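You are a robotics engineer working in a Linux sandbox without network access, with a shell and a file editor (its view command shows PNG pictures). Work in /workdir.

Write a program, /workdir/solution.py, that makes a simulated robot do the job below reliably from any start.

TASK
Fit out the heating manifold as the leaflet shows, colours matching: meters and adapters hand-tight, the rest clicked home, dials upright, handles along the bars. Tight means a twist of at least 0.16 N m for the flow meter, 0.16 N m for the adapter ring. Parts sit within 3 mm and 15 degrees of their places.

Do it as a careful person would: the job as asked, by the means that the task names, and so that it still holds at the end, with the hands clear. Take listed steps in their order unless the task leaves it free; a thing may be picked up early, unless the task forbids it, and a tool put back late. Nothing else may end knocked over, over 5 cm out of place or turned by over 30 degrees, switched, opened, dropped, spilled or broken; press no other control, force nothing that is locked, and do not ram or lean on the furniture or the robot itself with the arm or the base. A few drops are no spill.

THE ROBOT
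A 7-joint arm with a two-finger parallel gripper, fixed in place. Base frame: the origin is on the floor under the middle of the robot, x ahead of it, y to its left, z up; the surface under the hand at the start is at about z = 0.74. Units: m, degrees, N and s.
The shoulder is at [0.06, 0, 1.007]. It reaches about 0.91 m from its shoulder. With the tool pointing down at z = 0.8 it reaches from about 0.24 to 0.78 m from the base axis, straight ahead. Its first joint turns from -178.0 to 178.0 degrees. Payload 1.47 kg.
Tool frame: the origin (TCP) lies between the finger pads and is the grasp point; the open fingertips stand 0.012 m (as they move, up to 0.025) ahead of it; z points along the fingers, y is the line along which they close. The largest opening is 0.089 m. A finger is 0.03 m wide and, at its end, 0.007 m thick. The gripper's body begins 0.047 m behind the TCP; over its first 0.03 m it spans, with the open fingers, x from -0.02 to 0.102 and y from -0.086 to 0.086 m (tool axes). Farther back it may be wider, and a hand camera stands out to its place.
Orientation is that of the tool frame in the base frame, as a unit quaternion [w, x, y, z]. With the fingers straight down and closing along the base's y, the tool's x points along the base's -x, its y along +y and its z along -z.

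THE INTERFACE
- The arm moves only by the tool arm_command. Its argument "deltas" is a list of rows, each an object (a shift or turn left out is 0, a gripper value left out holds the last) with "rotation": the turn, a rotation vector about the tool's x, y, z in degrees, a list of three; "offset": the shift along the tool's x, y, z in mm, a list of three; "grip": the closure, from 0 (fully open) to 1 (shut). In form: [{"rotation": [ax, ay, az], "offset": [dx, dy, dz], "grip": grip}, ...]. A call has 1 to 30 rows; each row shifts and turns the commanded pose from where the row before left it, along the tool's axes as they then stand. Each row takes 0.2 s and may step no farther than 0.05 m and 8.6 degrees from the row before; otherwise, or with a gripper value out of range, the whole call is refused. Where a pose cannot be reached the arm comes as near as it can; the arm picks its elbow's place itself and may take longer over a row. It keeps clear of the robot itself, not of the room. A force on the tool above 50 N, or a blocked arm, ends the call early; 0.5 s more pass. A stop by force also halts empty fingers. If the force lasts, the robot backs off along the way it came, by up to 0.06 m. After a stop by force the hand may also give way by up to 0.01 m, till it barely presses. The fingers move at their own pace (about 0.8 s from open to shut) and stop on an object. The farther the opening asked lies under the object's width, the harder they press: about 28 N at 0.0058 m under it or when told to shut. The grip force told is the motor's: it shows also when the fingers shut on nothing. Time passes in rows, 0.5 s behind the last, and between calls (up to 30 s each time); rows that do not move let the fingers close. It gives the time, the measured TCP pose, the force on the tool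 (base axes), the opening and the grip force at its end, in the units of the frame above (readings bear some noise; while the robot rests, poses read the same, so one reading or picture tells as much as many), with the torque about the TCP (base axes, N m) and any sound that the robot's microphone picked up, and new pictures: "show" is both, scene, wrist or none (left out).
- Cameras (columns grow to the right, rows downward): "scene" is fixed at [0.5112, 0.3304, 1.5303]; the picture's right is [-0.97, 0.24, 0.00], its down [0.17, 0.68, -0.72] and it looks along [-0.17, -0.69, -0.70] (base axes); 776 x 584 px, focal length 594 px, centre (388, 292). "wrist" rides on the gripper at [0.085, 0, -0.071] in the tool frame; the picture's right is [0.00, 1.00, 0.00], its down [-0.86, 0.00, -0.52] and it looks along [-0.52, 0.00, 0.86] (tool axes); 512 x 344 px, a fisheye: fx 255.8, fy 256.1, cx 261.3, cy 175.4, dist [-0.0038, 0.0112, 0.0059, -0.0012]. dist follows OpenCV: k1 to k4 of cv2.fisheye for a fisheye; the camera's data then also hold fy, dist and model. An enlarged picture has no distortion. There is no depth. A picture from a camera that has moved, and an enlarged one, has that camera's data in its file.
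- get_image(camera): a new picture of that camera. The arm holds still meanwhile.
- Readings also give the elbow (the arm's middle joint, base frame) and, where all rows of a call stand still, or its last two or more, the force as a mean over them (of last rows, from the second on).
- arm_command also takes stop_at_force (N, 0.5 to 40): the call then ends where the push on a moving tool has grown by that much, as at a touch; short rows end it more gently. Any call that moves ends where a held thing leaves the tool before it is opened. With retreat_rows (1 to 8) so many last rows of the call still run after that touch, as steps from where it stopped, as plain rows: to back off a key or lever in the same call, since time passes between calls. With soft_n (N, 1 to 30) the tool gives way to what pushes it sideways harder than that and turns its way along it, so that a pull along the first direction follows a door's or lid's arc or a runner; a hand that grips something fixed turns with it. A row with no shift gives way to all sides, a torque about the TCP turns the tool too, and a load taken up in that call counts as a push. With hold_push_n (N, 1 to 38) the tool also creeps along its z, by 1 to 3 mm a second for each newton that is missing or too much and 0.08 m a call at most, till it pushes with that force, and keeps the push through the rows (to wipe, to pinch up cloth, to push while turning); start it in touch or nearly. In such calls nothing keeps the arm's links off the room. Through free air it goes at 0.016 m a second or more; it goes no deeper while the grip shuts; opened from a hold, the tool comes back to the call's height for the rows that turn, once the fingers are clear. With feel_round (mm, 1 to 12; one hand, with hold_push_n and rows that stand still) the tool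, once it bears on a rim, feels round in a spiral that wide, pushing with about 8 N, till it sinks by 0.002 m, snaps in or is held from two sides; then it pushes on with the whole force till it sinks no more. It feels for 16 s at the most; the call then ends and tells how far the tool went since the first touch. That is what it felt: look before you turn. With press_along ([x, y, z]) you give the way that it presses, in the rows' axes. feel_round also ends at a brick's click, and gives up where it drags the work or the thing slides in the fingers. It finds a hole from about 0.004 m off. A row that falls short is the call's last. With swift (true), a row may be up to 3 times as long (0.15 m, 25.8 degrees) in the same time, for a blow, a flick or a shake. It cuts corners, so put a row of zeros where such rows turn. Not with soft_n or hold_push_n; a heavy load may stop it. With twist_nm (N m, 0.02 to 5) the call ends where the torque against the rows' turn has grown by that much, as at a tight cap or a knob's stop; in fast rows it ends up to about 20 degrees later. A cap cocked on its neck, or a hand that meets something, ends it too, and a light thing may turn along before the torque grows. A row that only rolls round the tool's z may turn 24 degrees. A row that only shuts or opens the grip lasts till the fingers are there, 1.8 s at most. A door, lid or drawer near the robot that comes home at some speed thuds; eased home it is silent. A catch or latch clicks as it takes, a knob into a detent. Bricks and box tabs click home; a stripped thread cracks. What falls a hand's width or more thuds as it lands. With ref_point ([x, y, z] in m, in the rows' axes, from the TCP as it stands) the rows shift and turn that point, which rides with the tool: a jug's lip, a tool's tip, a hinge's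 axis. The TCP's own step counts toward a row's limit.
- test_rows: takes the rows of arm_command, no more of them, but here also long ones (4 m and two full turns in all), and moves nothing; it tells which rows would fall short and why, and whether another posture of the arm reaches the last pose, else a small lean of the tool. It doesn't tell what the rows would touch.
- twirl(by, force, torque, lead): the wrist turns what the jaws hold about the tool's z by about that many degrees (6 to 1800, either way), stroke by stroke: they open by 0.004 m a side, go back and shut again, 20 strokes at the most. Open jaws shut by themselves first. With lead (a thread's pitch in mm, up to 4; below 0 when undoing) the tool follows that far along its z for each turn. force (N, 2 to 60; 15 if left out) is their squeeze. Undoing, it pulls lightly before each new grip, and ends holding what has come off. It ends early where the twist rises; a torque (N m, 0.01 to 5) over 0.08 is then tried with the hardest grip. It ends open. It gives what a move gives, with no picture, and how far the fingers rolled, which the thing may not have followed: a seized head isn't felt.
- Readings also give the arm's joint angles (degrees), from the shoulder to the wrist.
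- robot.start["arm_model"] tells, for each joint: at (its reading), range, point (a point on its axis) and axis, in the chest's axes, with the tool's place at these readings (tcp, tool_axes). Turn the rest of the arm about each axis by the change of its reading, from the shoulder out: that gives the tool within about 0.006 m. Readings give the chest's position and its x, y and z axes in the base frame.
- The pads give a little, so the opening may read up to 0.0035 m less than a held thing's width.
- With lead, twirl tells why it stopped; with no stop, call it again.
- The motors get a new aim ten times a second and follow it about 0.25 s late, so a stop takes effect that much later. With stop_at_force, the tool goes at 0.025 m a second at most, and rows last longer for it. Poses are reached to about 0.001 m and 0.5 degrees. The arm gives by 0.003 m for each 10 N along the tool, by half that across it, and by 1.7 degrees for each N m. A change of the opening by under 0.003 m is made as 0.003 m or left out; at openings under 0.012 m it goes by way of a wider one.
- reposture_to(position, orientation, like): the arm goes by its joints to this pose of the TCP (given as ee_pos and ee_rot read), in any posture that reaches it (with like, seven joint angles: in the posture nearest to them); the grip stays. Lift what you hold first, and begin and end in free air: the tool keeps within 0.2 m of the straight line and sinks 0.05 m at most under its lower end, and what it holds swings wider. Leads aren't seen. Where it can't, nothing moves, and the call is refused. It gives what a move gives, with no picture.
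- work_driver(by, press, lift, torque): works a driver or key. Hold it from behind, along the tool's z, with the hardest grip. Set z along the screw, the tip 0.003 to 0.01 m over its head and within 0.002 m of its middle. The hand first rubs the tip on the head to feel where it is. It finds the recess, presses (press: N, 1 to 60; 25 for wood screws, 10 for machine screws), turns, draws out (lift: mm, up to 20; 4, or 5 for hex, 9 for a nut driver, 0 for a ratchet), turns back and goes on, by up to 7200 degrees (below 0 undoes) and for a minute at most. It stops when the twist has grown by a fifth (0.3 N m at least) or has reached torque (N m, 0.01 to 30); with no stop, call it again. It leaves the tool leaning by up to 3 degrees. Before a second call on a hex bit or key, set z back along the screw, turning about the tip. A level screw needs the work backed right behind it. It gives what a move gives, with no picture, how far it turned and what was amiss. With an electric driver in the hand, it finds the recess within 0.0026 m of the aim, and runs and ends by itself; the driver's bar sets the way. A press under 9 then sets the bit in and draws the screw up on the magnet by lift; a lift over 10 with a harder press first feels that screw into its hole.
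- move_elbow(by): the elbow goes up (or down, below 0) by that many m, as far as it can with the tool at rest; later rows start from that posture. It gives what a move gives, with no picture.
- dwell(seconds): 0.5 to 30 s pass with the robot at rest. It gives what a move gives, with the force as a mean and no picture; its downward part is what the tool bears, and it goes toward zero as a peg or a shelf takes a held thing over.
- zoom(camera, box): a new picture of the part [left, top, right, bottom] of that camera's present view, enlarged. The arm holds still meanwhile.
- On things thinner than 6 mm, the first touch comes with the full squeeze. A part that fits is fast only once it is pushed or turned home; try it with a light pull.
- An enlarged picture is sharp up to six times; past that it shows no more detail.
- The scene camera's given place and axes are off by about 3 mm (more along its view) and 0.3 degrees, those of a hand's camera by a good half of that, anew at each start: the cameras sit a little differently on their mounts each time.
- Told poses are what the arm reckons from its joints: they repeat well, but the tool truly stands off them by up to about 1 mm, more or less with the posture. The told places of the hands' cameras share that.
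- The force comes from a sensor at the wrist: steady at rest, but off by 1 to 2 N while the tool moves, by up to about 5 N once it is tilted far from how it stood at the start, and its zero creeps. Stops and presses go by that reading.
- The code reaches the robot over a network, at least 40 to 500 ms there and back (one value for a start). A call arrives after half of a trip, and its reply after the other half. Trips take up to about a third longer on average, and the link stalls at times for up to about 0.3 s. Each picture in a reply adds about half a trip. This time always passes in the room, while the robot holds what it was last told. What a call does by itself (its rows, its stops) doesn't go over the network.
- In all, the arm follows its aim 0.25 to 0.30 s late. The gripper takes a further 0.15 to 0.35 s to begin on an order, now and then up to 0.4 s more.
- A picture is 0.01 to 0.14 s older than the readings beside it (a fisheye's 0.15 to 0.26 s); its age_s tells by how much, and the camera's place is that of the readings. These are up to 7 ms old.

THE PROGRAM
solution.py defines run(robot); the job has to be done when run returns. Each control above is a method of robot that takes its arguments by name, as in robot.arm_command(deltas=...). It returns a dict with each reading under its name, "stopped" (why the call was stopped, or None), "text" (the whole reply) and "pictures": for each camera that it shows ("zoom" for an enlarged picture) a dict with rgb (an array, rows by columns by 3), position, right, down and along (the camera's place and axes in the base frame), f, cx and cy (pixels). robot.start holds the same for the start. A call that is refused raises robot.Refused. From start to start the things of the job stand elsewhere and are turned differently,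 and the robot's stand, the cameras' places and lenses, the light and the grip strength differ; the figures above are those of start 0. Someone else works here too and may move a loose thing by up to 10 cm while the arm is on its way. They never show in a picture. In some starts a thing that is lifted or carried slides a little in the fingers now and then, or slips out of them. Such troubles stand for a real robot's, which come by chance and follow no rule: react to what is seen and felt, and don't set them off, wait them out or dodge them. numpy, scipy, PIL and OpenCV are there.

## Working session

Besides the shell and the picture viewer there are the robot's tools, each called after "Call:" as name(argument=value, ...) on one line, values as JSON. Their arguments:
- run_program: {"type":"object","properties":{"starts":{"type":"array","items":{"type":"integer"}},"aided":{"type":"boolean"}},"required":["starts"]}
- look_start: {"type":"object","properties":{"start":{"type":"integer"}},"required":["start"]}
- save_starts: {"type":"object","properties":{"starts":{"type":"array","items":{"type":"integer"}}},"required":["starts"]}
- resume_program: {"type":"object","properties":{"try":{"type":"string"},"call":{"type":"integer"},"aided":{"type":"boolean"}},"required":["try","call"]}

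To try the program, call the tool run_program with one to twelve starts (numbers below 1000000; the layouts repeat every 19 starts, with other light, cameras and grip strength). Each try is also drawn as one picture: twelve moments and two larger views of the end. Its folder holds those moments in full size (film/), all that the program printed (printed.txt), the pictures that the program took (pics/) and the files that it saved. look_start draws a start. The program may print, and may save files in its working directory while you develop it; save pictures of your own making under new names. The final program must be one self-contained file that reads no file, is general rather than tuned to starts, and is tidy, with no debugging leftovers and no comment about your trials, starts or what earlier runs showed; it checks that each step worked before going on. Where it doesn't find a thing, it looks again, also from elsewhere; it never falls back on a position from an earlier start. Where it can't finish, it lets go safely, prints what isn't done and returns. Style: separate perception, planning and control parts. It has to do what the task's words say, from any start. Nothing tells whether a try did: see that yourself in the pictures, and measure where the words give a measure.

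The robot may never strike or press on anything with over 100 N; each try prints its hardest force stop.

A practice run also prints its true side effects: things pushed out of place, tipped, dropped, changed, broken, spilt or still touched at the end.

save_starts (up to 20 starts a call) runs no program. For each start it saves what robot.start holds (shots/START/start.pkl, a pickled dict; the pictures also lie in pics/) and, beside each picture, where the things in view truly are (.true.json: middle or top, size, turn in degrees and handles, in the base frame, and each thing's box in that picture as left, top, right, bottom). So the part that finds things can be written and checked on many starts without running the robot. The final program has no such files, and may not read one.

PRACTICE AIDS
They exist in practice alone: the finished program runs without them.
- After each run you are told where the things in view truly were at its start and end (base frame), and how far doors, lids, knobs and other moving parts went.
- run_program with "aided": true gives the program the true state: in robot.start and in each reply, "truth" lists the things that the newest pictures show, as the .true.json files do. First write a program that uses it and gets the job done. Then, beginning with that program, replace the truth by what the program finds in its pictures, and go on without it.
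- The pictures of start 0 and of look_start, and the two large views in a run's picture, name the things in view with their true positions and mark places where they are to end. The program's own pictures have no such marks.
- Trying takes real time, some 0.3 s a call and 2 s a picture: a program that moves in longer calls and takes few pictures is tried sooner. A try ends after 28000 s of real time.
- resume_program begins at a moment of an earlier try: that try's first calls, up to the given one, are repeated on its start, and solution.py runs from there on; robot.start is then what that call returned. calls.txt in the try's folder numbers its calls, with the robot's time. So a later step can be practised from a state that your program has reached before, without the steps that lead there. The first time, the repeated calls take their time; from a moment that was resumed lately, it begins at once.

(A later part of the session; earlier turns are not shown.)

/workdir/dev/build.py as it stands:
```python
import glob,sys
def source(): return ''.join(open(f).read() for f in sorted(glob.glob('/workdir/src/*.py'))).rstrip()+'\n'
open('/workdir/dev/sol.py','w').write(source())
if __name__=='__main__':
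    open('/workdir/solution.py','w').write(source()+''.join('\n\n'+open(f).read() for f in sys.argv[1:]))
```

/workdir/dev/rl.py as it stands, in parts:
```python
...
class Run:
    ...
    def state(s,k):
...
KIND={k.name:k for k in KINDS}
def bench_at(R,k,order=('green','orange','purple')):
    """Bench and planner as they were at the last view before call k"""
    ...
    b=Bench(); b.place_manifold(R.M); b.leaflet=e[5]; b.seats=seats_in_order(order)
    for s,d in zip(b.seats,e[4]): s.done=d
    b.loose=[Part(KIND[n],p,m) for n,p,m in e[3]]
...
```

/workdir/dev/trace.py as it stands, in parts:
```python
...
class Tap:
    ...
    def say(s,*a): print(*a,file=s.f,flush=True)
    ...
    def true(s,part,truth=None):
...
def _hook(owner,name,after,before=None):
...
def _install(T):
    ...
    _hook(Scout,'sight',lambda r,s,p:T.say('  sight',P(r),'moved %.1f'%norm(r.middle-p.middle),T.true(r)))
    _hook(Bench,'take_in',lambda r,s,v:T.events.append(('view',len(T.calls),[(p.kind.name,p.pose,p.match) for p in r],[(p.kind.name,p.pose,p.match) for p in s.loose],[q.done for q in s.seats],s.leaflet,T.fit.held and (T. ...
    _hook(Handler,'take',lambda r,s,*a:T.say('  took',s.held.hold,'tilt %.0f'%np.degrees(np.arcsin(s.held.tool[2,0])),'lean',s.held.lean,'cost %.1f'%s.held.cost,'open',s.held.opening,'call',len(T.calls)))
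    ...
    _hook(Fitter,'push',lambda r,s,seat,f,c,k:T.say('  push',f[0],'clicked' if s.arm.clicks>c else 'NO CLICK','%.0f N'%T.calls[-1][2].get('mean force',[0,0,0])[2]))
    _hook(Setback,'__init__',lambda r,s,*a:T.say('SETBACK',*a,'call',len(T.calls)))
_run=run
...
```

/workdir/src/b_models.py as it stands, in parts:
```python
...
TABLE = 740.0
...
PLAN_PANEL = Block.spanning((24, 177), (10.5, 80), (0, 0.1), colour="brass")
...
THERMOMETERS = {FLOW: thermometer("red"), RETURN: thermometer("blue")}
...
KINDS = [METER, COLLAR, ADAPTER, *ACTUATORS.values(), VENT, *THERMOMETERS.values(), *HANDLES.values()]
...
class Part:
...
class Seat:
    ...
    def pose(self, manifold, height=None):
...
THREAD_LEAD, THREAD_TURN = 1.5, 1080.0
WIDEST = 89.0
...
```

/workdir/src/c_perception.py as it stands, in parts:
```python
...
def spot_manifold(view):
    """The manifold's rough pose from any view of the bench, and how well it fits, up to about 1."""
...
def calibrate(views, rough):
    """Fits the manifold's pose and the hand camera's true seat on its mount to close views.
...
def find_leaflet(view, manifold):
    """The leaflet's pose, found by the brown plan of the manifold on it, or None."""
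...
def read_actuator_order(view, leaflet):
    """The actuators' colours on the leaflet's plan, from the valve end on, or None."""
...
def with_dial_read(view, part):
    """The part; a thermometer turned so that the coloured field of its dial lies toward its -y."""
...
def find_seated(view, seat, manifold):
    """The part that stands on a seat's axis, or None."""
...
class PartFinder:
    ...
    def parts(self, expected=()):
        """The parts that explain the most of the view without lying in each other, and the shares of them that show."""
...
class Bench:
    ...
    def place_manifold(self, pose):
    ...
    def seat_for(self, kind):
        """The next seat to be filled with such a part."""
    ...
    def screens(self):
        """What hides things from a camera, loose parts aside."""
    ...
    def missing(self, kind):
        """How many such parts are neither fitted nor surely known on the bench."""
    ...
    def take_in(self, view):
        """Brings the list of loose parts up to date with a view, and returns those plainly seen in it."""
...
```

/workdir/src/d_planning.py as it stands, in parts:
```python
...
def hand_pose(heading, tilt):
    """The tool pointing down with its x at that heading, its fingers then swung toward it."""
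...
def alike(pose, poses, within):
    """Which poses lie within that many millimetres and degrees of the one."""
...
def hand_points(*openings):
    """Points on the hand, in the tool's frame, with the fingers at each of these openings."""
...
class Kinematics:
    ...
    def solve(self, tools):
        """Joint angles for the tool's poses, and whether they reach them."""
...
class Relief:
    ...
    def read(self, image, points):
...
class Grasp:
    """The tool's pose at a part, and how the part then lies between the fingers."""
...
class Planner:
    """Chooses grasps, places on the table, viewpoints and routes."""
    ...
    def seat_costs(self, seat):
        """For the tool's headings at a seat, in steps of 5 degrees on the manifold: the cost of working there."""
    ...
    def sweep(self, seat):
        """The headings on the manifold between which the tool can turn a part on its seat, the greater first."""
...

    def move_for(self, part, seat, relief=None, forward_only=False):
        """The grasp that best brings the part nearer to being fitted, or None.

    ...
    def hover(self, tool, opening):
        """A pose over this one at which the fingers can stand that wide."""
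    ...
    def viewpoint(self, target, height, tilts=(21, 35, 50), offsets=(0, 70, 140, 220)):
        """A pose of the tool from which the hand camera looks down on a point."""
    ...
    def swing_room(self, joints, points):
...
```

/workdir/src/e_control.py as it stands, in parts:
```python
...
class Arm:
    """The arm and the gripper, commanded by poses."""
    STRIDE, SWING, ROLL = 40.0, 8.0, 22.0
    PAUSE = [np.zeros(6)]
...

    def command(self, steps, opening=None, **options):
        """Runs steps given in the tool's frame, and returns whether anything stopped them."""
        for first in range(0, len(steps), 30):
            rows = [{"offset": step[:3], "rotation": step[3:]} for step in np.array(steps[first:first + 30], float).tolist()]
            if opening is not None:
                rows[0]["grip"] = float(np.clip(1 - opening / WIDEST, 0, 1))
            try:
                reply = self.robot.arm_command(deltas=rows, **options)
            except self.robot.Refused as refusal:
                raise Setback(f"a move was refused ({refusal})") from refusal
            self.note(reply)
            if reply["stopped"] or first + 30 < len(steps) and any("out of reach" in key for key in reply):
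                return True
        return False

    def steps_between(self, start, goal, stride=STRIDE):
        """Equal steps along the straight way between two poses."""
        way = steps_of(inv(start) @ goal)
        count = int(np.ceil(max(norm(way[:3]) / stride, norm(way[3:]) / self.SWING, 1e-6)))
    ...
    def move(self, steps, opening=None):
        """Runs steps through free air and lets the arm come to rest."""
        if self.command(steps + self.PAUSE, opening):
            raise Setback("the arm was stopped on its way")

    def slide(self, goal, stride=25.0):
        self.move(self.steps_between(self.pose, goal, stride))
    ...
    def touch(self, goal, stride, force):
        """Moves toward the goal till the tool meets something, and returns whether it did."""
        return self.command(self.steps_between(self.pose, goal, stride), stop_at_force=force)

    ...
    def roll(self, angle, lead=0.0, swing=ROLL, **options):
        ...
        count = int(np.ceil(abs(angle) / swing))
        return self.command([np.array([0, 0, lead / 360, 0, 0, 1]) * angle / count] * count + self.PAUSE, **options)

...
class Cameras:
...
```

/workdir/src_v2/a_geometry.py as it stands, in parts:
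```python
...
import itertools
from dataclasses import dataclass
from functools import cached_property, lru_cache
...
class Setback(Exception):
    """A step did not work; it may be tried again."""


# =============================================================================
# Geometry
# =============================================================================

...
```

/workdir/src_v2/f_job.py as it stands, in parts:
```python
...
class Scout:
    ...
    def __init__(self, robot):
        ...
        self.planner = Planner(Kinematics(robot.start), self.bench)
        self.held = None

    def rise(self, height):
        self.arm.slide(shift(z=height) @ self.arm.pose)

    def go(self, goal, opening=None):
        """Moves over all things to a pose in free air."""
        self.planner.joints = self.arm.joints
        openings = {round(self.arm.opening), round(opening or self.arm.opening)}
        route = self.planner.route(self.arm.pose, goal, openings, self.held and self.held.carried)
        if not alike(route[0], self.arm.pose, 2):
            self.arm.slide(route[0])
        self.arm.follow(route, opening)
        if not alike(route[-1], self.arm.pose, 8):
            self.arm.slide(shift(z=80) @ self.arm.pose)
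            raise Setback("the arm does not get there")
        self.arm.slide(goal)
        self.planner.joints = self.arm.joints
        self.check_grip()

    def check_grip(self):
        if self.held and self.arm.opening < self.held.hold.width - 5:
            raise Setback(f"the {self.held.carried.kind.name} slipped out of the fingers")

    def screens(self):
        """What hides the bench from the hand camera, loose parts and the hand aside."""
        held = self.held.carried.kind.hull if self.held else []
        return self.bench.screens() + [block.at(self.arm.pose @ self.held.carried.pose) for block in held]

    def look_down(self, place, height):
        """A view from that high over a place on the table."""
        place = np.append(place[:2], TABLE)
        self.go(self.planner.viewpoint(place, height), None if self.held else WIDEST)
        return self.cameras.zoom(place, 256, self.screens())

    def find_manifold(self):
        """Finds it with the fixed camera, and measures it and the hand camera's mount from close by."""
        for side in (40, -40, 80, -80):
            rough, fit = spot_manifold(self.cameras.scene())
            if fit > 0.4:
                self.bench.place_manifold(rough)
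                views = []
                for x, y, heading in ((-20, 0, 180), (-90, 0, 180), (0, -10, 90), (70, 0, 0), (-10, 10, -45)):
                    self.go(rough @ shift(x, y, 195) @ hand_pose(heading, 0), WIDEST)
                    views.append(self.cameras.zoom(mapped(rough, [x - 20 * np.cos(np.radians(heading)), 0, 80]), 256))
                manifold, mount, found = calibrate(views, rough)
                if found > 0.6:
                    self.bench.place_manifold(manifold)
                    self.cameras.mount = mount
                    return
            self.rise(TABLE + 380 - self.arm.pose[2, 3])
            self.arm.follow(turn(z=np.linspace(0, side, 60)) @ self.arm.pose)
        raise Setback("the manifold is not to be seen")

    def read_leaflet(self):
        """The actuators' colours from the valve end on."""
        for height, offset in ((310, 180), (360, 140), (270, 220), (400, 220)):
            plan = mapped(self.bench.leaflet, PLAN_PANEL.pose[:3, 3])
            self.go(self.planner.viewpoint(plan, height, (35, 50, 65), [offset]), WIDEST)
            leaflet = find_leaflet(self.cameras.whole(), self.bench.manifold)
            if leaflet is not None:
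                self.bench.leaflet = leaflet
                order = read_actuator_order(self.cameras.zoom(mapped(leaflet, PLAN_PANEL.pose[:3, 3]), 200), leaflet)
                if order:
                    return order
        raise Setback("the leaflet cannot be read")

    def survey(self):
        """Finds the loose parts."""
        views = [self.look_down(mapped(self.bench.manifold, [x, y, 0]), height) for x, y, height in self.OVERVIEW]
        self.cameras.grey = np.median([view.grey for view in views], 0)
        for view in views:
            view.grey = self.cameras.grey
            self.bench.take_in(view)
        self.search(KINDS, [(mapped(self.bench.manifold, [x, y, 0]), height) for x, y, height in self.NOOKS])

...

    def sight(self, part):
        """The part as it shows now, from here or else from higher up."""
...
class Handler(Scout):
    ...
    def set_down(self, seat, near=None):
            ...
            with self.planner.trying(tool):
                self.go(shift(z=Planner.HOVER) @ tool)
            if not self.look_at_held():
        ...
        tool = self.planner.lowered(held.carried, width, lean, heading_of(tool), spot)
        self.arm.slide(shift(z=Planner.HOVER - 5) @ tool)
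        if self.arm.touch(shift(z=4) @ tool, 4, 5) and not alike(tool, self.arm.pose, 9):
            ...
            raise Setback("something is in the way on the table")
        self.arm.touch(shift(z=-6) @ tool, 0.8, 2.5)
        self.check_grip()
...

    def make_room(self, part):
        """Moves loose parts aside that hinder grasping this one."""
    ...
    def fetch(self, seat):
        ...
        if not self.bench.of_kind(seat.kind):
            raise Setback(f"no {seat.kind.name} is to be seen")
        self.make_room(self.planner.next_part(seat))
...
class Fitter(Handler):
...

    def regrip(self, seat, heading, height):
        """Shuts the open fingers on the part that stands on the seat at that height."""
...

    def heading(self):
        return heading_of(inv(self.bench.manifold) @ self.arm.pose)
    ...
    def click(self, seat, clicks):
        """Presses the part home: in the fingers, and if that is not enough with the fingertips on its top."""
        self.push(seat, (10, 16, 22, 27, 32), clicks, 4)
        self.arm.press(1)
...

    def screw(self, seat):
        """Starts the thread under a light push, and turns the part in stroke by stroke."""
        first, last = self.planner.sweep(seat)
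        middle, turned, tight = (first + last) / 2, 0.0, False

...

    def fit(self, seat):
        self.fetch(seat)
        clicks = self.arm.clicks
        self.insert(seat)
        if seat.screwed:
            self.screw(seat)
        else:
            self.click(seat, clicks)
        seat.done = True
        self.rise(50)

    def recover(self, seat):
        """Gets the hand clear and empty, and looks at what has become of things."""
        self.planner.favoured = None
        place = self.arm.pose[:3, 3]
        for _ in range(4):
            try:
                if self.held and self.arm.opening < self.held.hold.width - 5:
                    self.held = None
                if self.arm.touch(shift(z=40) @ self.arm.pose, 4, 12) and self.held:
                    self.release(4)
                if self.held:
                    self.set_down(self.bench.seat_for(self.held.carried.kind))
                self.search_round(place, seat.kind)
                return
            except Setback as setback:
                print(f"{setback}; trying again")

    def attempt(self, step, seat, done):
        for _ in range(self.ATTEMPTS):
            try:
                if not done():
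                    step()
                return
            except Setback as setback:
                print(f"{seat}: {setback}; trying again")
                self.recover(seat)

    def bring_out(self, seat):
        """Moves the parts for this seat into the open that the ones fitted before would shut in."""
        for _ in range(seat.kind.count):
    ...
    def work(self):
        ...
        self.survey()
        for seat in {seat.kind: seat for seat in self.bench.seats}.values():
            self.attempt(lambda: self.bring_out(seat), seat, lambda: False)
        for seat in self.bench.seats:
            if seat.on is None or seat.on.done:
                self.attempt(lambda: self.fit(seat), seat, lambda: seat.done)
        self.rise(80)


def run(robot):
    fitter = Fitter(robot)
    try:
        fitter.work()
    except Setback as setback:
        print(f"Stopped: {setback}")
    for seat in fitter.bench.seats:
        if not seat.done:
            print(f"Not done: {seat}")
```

```bash
cd /workdir; cat > dev/ed.py <<'E'
def sub(f,a,b):
    s=open(f).read(); assert s.count(a)==1,(f,a,s.count(a)); open(f,'w').write(s.replace(a,b))
def between(f,a,b,new):
    s=open(f).read(); assert s.count(a)==1,(f,a,s.count(a)); i=s.index(a); j=s.index(b,i+1) if b else len(s); open(f,'w').write(s[:i]+new+s[j:])
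A,B,C,D,E,F=['/workdir/src/'+n+'.py' for n in('a_geometry','b_models','c_perception','d_planning','e_control','f_job')]
E
cd dev; python3 - <<'E'
from ed import *
sub(A,'''    """A step did not work; it may be tried again."""
''','''    """A step did not work; it may be tried again."""


class Missing(Setback):
    """A part is nowhere to be seen."""
''')
between(E,'    def command(self','    def steps_between','''    def command(self, steps, opening=None, **options):
        """Runs steps given in the tool's frame, and returns what stopped them, if anything did."""
        for first in range(0, len(steps), 30):
            rows = [{"offset": step[:3], "rotation": step[3:]} for step in np.array(steps[first:first + 30], float).tolist()]
            if opening is not None:
                rows[0]["grip"] = float(np.clip(1 - opening / WIDEST, 0, 1))
            try:
                reply = self.robot.arm_command(deltas=rows, **options)
            except self.robot.Refused as refusal:
                raise Setback(f"a move was refused ({refusal})") from refusal
            self.note(reply)
            if reply["stopped"]:
                return reply["stopped"].split(";")[0]
            if first + 30 < len(steps) and any("out of reach" in key for key in reply):
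                return "the arm fell short"
        return None

''')
sub(E,'''        if self.command(steps + self.PAUSE, opening):
            raise Setback("the arm was stopped on its way")''','''        stop = self.command(steps + self.PAUSE, opening)
        if stop:
            raise Setback(stop)''')
sub(E,'return self.command(self.steps_between(self.pose, goal, stride), stop_at_force=force)','return bool(self.command(self.steps_between(self.pose, goal, stride), stop_at_force=force))')
sub(E,'return self.command([np.array([0, 0, lead / 360, 0, 0, 1]) * angle / count] * count + self.PAUSE, **options)','return bool(self.command([np.array([0, 0, lead / 360, 0, 0, 1]) * angle / count] * count + self.PAUSE, **options))')
sub(D,'''    def move_for(self''','''    def retaking_heading(self, seat, part):
        """The tool's heading on the manifold at which to take hold of a part that stands on its seat."""
        if seat.screwed:
            return self.sweep(seat)[0]
        headings = self.headings(part, seat.kind.holds[0]) - bearing(self.bench.manifold[:3, 0])
        return headings[self.seat_costs(seat)[np.round(headings / 5).astype(int) % 72].argmin()]

    def move_for(self''')
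between(F,'    def go(self','    def check_grip','''    def go(self, goal, opening=None):
        """Moves over all things to a pose in free air."""
        carried = self.held and self.held.carried
        points = hand_points(*{round(self.arm.opening), round(opening or self.arm.opening)})
        if carried:
            points = np.concatenate([points, mapped(carried.pose, carried.kind.outline)])
        self.planner.joints = self.arm.joints
        route = self.planner.route(self.arm.pose, goal, points, carried)
        if not alike(route[0], self.arm.pose, 2):
            self.arm.slide(route[0])
        self.arm.follow(route, opening, Arm.CARRYING if carried else Arm.STRIDE)
        arrived = alike(route[-1], self.arm.pose, 8)
        self.unwind(points)
        if not arrived:
            raise Setback("the arm does not get there")
        self.arm.slide(goal)
        self.planner.joints = self.arm.joints
        self.check_grip()

    def unwind(self, points):
        """Brings the elbow back over the arm if it has wandered to a side."""
        self.planner.joints = self.arm.joints
        (joints,), (reached,) = self.planner.kinematics.solve(self.arm.pose[None])
        if reached and np.abs(joints - self.arm.joints).max() > (55 if self.held else 28):
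            lift = self.planner.swing_room(joints, points)
            if lift > 0:
                self.rise(lift)
            self.arm.reposture(self.arm.pose, joints)

''')
sub(E,'STRIDE, SWING, ROLL = 40.0, 8.0, 22.0','STRIDE, CARRYING, SWING, ROLL = 40.0, 20.0, 8.0, 22.0  # the greatest steps of a row')
sub(E,'def slide(self, goal, stride=25.0):','def slide(self, goal, stride=CARRYING):')
sub(F,'''        self.held = None

    def rise''','''        self.held = None
        self.searches = 0

    def rise''')
between(F,'    def find_manifold','    def sight','''    def find_manifold(self):
        """Finds it with the fixed camera, and measures it and the hand camera's mount from close by."""
        for side in (40, -40, 80, -80):
            rough, fit = spot_manifold(self.cameras.scene())
            if fit > 0.4:
                self.bench.place_manifold(rough)
                views = []
                for x, y, heading in ((-20, 0, 180), (-90, 0, 180), (0, -10, 90), (70, 0, 0), (-10, 10, -45)):
                    with contextlib.suppress(Setback):
                        self.go(rough @ shift(x, y, 195) @ hand_pose(heading, 0), WIDEST)
                        views.append(self.cameras.zoom(mapped(rough, [x - 20 * np.cos(np.radians(heading)), 0, 80]), 256))
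                manifold, mount, found = calibrate(views, rough)
                if found > 0.6 and len(views) > 2:
                    self.bench.place_manifold(manifold)
                    self.cameras.mount = mount
                    return
            self.rise(TABLE + 380 - self.arm.pose[2, 3])
            self.arm.follow(turn(z=np.linspace(0, side, 60)) @ self.arm.pose)
        raise Setback("the manifold is not to be seen")

    def read_leaflet(self):
        """The actuators' colours from the valve end on."""
        for height, offset in ((310, 180), (360, 140), (270, 220), (400, 220)):
            with contextlib.suppress(Setback):
                plan = mapped(self.bench.leaflet, PLAN_PANEL.pose[:3, 3])
                self.go(self.planner.viewpoint(plan, height, (35, 50, 65), [offset]), WIDEST)
                leaflet = find_leaflet(self.cameras.whole(), self.bench.manifold)
                if leaflet is not None:
                    self.bench.leaflet = leaflet
                    order = read_actuator_order(self.cameras.zoom(mapped(leaflet, PLAN_PANEL.pose[:3, 3]), 200), leaflet)
                    if order:
                        return order
        raise Setback("the leaflet cannot be read")

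    def survey(self):
        """Finds the loose parts."""
        views = []
        for x, y, height in self.OVERVIEW:
            with contextlib.suppress(Setback):
                views.append(self.look_down(mapped(self.bench.manifold, [x, y, 0]), height))
        if not views:
            raise Setback("the bench cannot be looked at")
        self.cameras.grey = np.median([view.grey for view in views], 0)
        for view in views:
            view.grey = self.cameras.grey
            self.bench.take_in(view)
        self.search(KINDS, [(mapped(self.bench.manifold, [x, y, 0]), height) for x, y, height in self.NOOKS])

    def search(self, kinds, places):
        """Looks down on one place after the other till no part of these kinds is missing."""
        for place, height in places:
            if all(self.bench.missing(kind) <= 0 for kind in kinds):
                return
            self.scan(place, height)

    def scan(self, place, height=330):
        with contextlib.suppress(Setback):
            self.bench.take_in(self.look_down(place, height))

    def search_round(self, place, kind):
        """Looks farther and farther from a place, each time from new points, as long as such a part is missing."""
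        self.searches += 1
        aside = mapped(turn(z=137 * self.searches), [40, 0, 0])
        places = [(mapped(self.bench.manifold, aside + [x, y, 0]), height) for x, y, height in self.OVERVIEW + self.NOOKS]
        self.search([kind], sorted(places, key=lambda entry: norm((entry[0] - place)[:2]) - entry[1]))

''')
sub(F,'self.go(self.planner.viewpoint(place, height), None if self.held else WIDEST)\n        return self.cameras.zoom(place, 256, self.screens())','self.go(self.planner.viewpoint(place, height), WIDEST)\n        return self.cameras.zoom(place, 256, self.screens())')
sub(F,'self.go(shift(z=Planner.HOVER) @ tool)','self.go(shift(z=Planner.CARRY + 3) @ tool)')
sub(F,'self.arm.slide(shift(z=Planner.HOVER - 5) @ tool)','self.arm.slide(shift(z=Planner.CARRY) @ tool)')
sub(F,'self.arm.touch(shift(z=-6) @ tool, 0.8, 2.5)','self.arm.touch(shift(z=-18) @ tool, 0.8, 2.5)')
sub(F,'''    def make_room(self''','''    def let_go(self):
        """Gets the hand clear and empty; what it still holds is put on the table."""
        for _ in range(3):
            try:
                stuck = self.arm.touch(shift(z=30) @ self.arm.pose, 4, 12)
                if self.arm.opening < 4:
                    self.held = None
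                if self.held and stuck:
                    self.release(4)
                    self.rise(40)
                if self.held and self.arm.opening < self.held.hold.width - 5:
                    self.held.hold = replace(self.held.hold, width=round(self.arm.opening))
                    self.held.carried.pose = shift(z=18) @ self.held.carried.pose
                if self.held:
                    self.set_down(self.bench.seat_for(self.held.carried.kind))
                return
            except Setback as setback:
                print(f"Putting the part down: {setback}; trying again")
        if self.held:
            self.arm.touch(shift(z=TABLE - self.arm.pose[2, 3]) @ self.arm.pose, 2, 4)
            self.release(6)
            self.arm.touch(shift(z=60) @ self.arm.pose, 4, 12)

    def make_room(self''')
sub(A,'from dataclasses import dataclass','from dataclasses import dataclass, replace')
sub(F,'raise Setback(f"no {seat.kind.name} is to be seen")','raise Missing(f"no {seat.kind.name} is to be seen")')
between(F,'    def regrip(self','    def heading(self','''    def at_seat(self, seat, heading, height):
        """The tool's pose for gripping the part that stands on the seat at that height."""
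        return seat.pose(self.bench.manifold, height + seat.kind.holds[0].tcp_height) @ hand_pose(heading, 0)

    def regrip(self, seat, heading, height, facing=0.0):
        """Shuts the open fingers on the part that stands on the seat at that height."""
        hold, tool = seat.kind.holds[0], self.at_seat(seat, heading, height)
        self.arm.slide(tool, 10)
        self.arm.tare()
        self.arm.grip(0)
        part = seat.pose(self.bench.manifold, height) @ turn(z=facing)
        self.held = Grasp(tool, Part(seat.kind, inv(self.arm.pose) @ part), hold, hold.width + 7, 0)
        self.check_grip()

    def inspect(self, seat):
        """Looks at a seat from close by, and returns the part that stands on it, or None."""
        heading = 5 * self.planner.seat_costs(seat).argmin()
        self.go(self.planner.hover(self.at_seat(seat, heading, seat.mouth - 15), WIDEST), WIDEST)
        seat.filled = False
        view = self.cameras.zoom(seat.pose(self.bench.manifold, seat.rest + seat.kind.height / 2)[:3, 3], 190, self.screens())
        part = find_seated(view, seat, self.bench.manifold)
        seat.filled = part is not None
        return part

    def retake(self, seat):
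        """Takes hold of the part that was left on its seat."""
        part = self.inspect(seat)
        if part is None:
            raise Setback(f"the {seat.kind.name} is no longer on its seat")
        local = inv(self.bench.manifold) @ part.pose
        heading, opening = self.planner.retaking_heading(seat, part), seat.kind.holds[0].width + 9
        tool = self.at_seat(seat, heading, local[2, 3])
        self.go(self.planner.hover(tool, opening), opening)
        if self.arm.touch(tool, 4, 5) and not alike(tool, self.arm.pose, 2):
            raise Setback(f"the hand met something on its way down to the {seat.kind.name}")
        self.regrip(seat, heading, local[2, 3], bearing(local[:3, 0]))

    def true_up(self, seat):
        """Turns the held part on its seat till it faces as it should."""
        part = Part(seat.kind, self.arm.pose @ self.held.carried.pose)
        if seat.kind in THERMOMETERS.values():
            part = with_dial_read(self.cameras.zoom(part.middle, 190), part)
        askew = min(wrap(bearing((inv(self.bench.manifold) @ part.pose)[:3, 0]) - np.array(seat.kind.facings)), key=abs)
        if abs(askew) > 20:
            raise Setback(f"the {seat.kind.name} is turned the wrong way")
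        if abs(askew) > 3:
            self.arm.roll(askew, swing=4, twist_nm=0.1)

''')
sub(F,'''        self.push(seat, (10, 16, 22, 27, 32), clicks, 4)''','''        if seat.kind.facings:
            self.true_up(seat)
        self.push(seat, (10, 16, 22, 27, 32), clicks, 4)''')
sub(F,'def screw(self, seat):\n        """Starts the thread under a light push, and turns the part in stroke by stroke."""','def screw(self, seat, turned):\n        """Starts the thread under a light push, and turns the part in stroke by stroke; `turned` is how far it is in already."""')
sub(F,'middle, turned, tight = (first + last) / 2, 0.0, False','middle, tight = (first + last) / 2, False')
between(F,'    def fit(self, seat):','    def bring_out','''    def fit(self, seat):
        """Fits a part on the seat: the one that was left there, or else a loose one."""
        if seat.filled:
            self.retake(seat)
            seat.filled = not self.comes_off()
        else:
            self.fetch(seat)
        clicks, turned = self.arm.clicks, 0.0
        if seat.filled:
            turned = np.clip((seat.rest - self.held_height()) * 360 / THREAD_LEAD, 0, THREAD_TURN)
        else:
            self.insert(seat)
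            seat.filled = True
        if seat.screwed:
            self.screw(seat, turned)
        else:
            self.click(seat, clicks)
        seat.done = True
        self.rise(50)

    def recover(self, seat):
        """Gets the hand clear and empty, and looks at what has become of things."""
        self.planner.favoured = None
        place, kind = self.arm.pose[:3, 3], self.held.carried.kind if self.held else seat.kind
        self.let_go()
        if not seat.done and norm((place - seat.pose(self.bench.manifold)[:3, 3])[:2]) < 90:
            with contextlib.suppress(Setback):
                self.inspect(seat)
        self.scan(place)
        self.search_round(place, kind)

    def attempt(self, step, seat):
        """Tries a step for a seat till it works, or till there is no more hope."""
        for _ in range(self.ATTEMPTS):
            try:
                return None if seat.done else step(seat)
            except Missing as missing:
                return print(f"{seat}: {missing}")
            except Setback as setback:
                print(f"{seat}: {setback}; trying again")
                self.recover(seat)

''')
between(F,'        for seat in {seat.kind',None,'''        for seat in {seat.kind: seat for seat in self.bench.seats}.values():
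            self.attempt(self.bring_out, seat)
        for seat in 2 * self.bench.seats:
            if seat.on is None or seat.on.done:
                self.attempt(self.fit, seat)


def run(robot):
    fitter = Fitter(robot)
    try:
        fitter.work()
    except Setback as setback:
        print(f"Stopped: {setback}")
    finally:
        fitter.let_go()
    undone = [seat for seat in fitter.bench.seats if not seat.done] if fitter.bench.seats else ["the whole job"]
    for seat in undone:
        print(f"Not done: {seat}")
''')
E
cat > slip.py <<'E'
# ---- development only: opens the fingers now and then during a carry, to practise recoveries
SLIP_CHANCE=0.16
_run2=run
def run(robot):
    rng=np.random.default_rng(int(abs(robot.start['pictures']['scene']['position'][0])*1e6)%100000); st=dict(left=None,n=0)
    go,command=Scout.go,Arm.command
    def go2(s,goal,opening=None):
        if s.held and st['n']<5 and rng.random()<SLIP_CHANCE:
            st['left']=int(rng.random()*(4+norm((goal-s.arm.pose)[:3,3])/17))
        try: return go(s,goal,opening)
        finally: st['left']=None
    def command2(s,steps,opening=None,**o):
        k=st['left']
        if k is None or o: return command(s,steps,opening,**o)
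        if k>=len(steps): st['left']-=len(steps); return command(s,steps,opening)
        st['left']=None; st['n']+=1
        if k>24: command(s,steps[:k-20]); steps=steps[k-20:]; k=20
        rows=[{"offset":q[:3],"rotation":q[3:]} for q in np.array(list(steps[:k+4])+[np.zeros(6)]*2,float).tolist()]
        rows[k]['grip']=float(np.clip(1-(s.opening+14)/89,0,1))
        s.robot.say('FAKE SLIP call',len(s.robot.calls)+1)
        s.note(s.robot.arm_command(deltas=rows)); command(s,s.PAUSE,0)
        return 'the held thing left the tool (practice)'
    Scout.go,Arm.command=go2,command2
    _run2(robot)
E
python3 - <<'E'
from ed import *
T='/workdir/dev/trace.py'
sub(T,"    _hook(Setback,","    _hook(Fitter,'inspect',lambda r,s,seat:T.say('  INSPECT',r and (P(r),T.true(r)),'call',len(T.calls)))\n    _hook(Arm,'reposture',None,lambda s,p,j:T.events.append(('repo',len(T.calls)+1,p,j,s.joints)))\n    _hook(Setback,")
sub(T,"[q.done for q in s.seats]","[q.filled for q in s.seats]")
sub('/workdir/dev/rl.py',"s.done=d","s.done=s.filled=d")
E
cd ..; python3 dev/build.py dev/trace.py dev/slip.py; cd dev; cat > t_route.py <<'E'
from rl import *
import time
R=Run('018_start14')
for k,seat_i in ((176,1),(948,15),(600,9)):
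    b,P=bench_at(R,k); e=[e for e in R.L['events'] if e[0]=='inhand' and e[1]<=k and e[7]=='first'][-1]
    tool=R.tool(e[1]); P.joints=np.array(R.state(e[1])['joint angles']); car=Part(KIND[e[2]],inv(tool)@e[4])
    b.loose=[p for p in b.loose if norm(p.middle-e[4][:3,3])>45]
    seat=b.seat_for(car.kind); goal=seat.pose(R.M,seat.mouth+36+20)@hand_pose(P.seat_costs(seat).argmin()*5,0)
    pts=np.concatenate([hand_points(30),mapped(car.pose,car.kind.outline)]); t=time.time()
    r=P.route(tool,goal,pts,car); print(e[2],'%.2fs'%(time.time()-t)); print(R.local(r[::10,:3,3]).round().T)
    t=time.time(); r=P.route(tool,goal,pts); print('%.2fs'%(time.time()-t),R.local(r[::10,:3,3]).round().T)
E
python3 t_route.py
```

```text
flow meter 0.16s
[[ 360.  354.  345.  331.  312.  289.  261.  229.  192.  151.  105.   55.   -0.]
 [-226. -170. -121.  -77.  -40.   -8.   18.   37.   51.   58.   60.   55.   45.]
 [  56.   56.   57.   62.   60.   61.   67.   68.  114.  148.  149.  149.  151.]]
0.08s [[ 360.  333.  307.  282.  256.  230.  204.  176.  147.  115.   80.   42.    0.]
 [-226. -198. -172. -148. -125. -102.  -80.  -58.  -36.  -14.    7.   27.   45.]
 [ 108.  108.  110.  111.  112.  113.  114.  115.  116.  127.  143.  146.  151.]]
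red handle 0.14s
[[-366. -376. -381. -381. -376. -366. -352. -333. -309. -280. -246. -208. -165.]
 [-242. -200. -161. -125.  -93.  -64.  -38.  -16.    3.   18.   31.   39.   45.]
 [  53.   55.   57.   58.   60.   62.   64.   66.   72.   76.  119.  145.  158.]]
0.08s [[-366. -347. -330. -315. -301. -288. -276. -263. -250. -234. -215. -192. -165.]
 [-242. -221. -201. -182. -162. -142. -121.  -97.  -71.  -44.  -15.   15.   45.]
 [ 105.  107.  109.  110.  112.  114.  116.  118.  120.  121.  136.  155.  158.]]
adapter ring 0.15s
[[ 274.  247.  221.  195.  170.  146.  123.  100.   78.   58.   38.   18.    0.]
 [-143. -148. -150. -149. -147. -142. -135. -126. -114. -100.  -84.  -66.  -45.]
 [  54.   54.   54.   54.   54.   54.   54.   71.   93.  108.  109.  109.  119.]]
0.08s [[ 274.  255.  235.  214.  192.  170.  147.  123.   99.   75.   50.   25.   -0.]
 [-143. -128. -115. -102.  -91.  -80.  -71.  -63.  -57.  -52.  -48.  -46.  -45.]
 [ 106.  106.  106.  106.  106.  106.  106.  109.  109.  109.  109.  115.  119.]]
```

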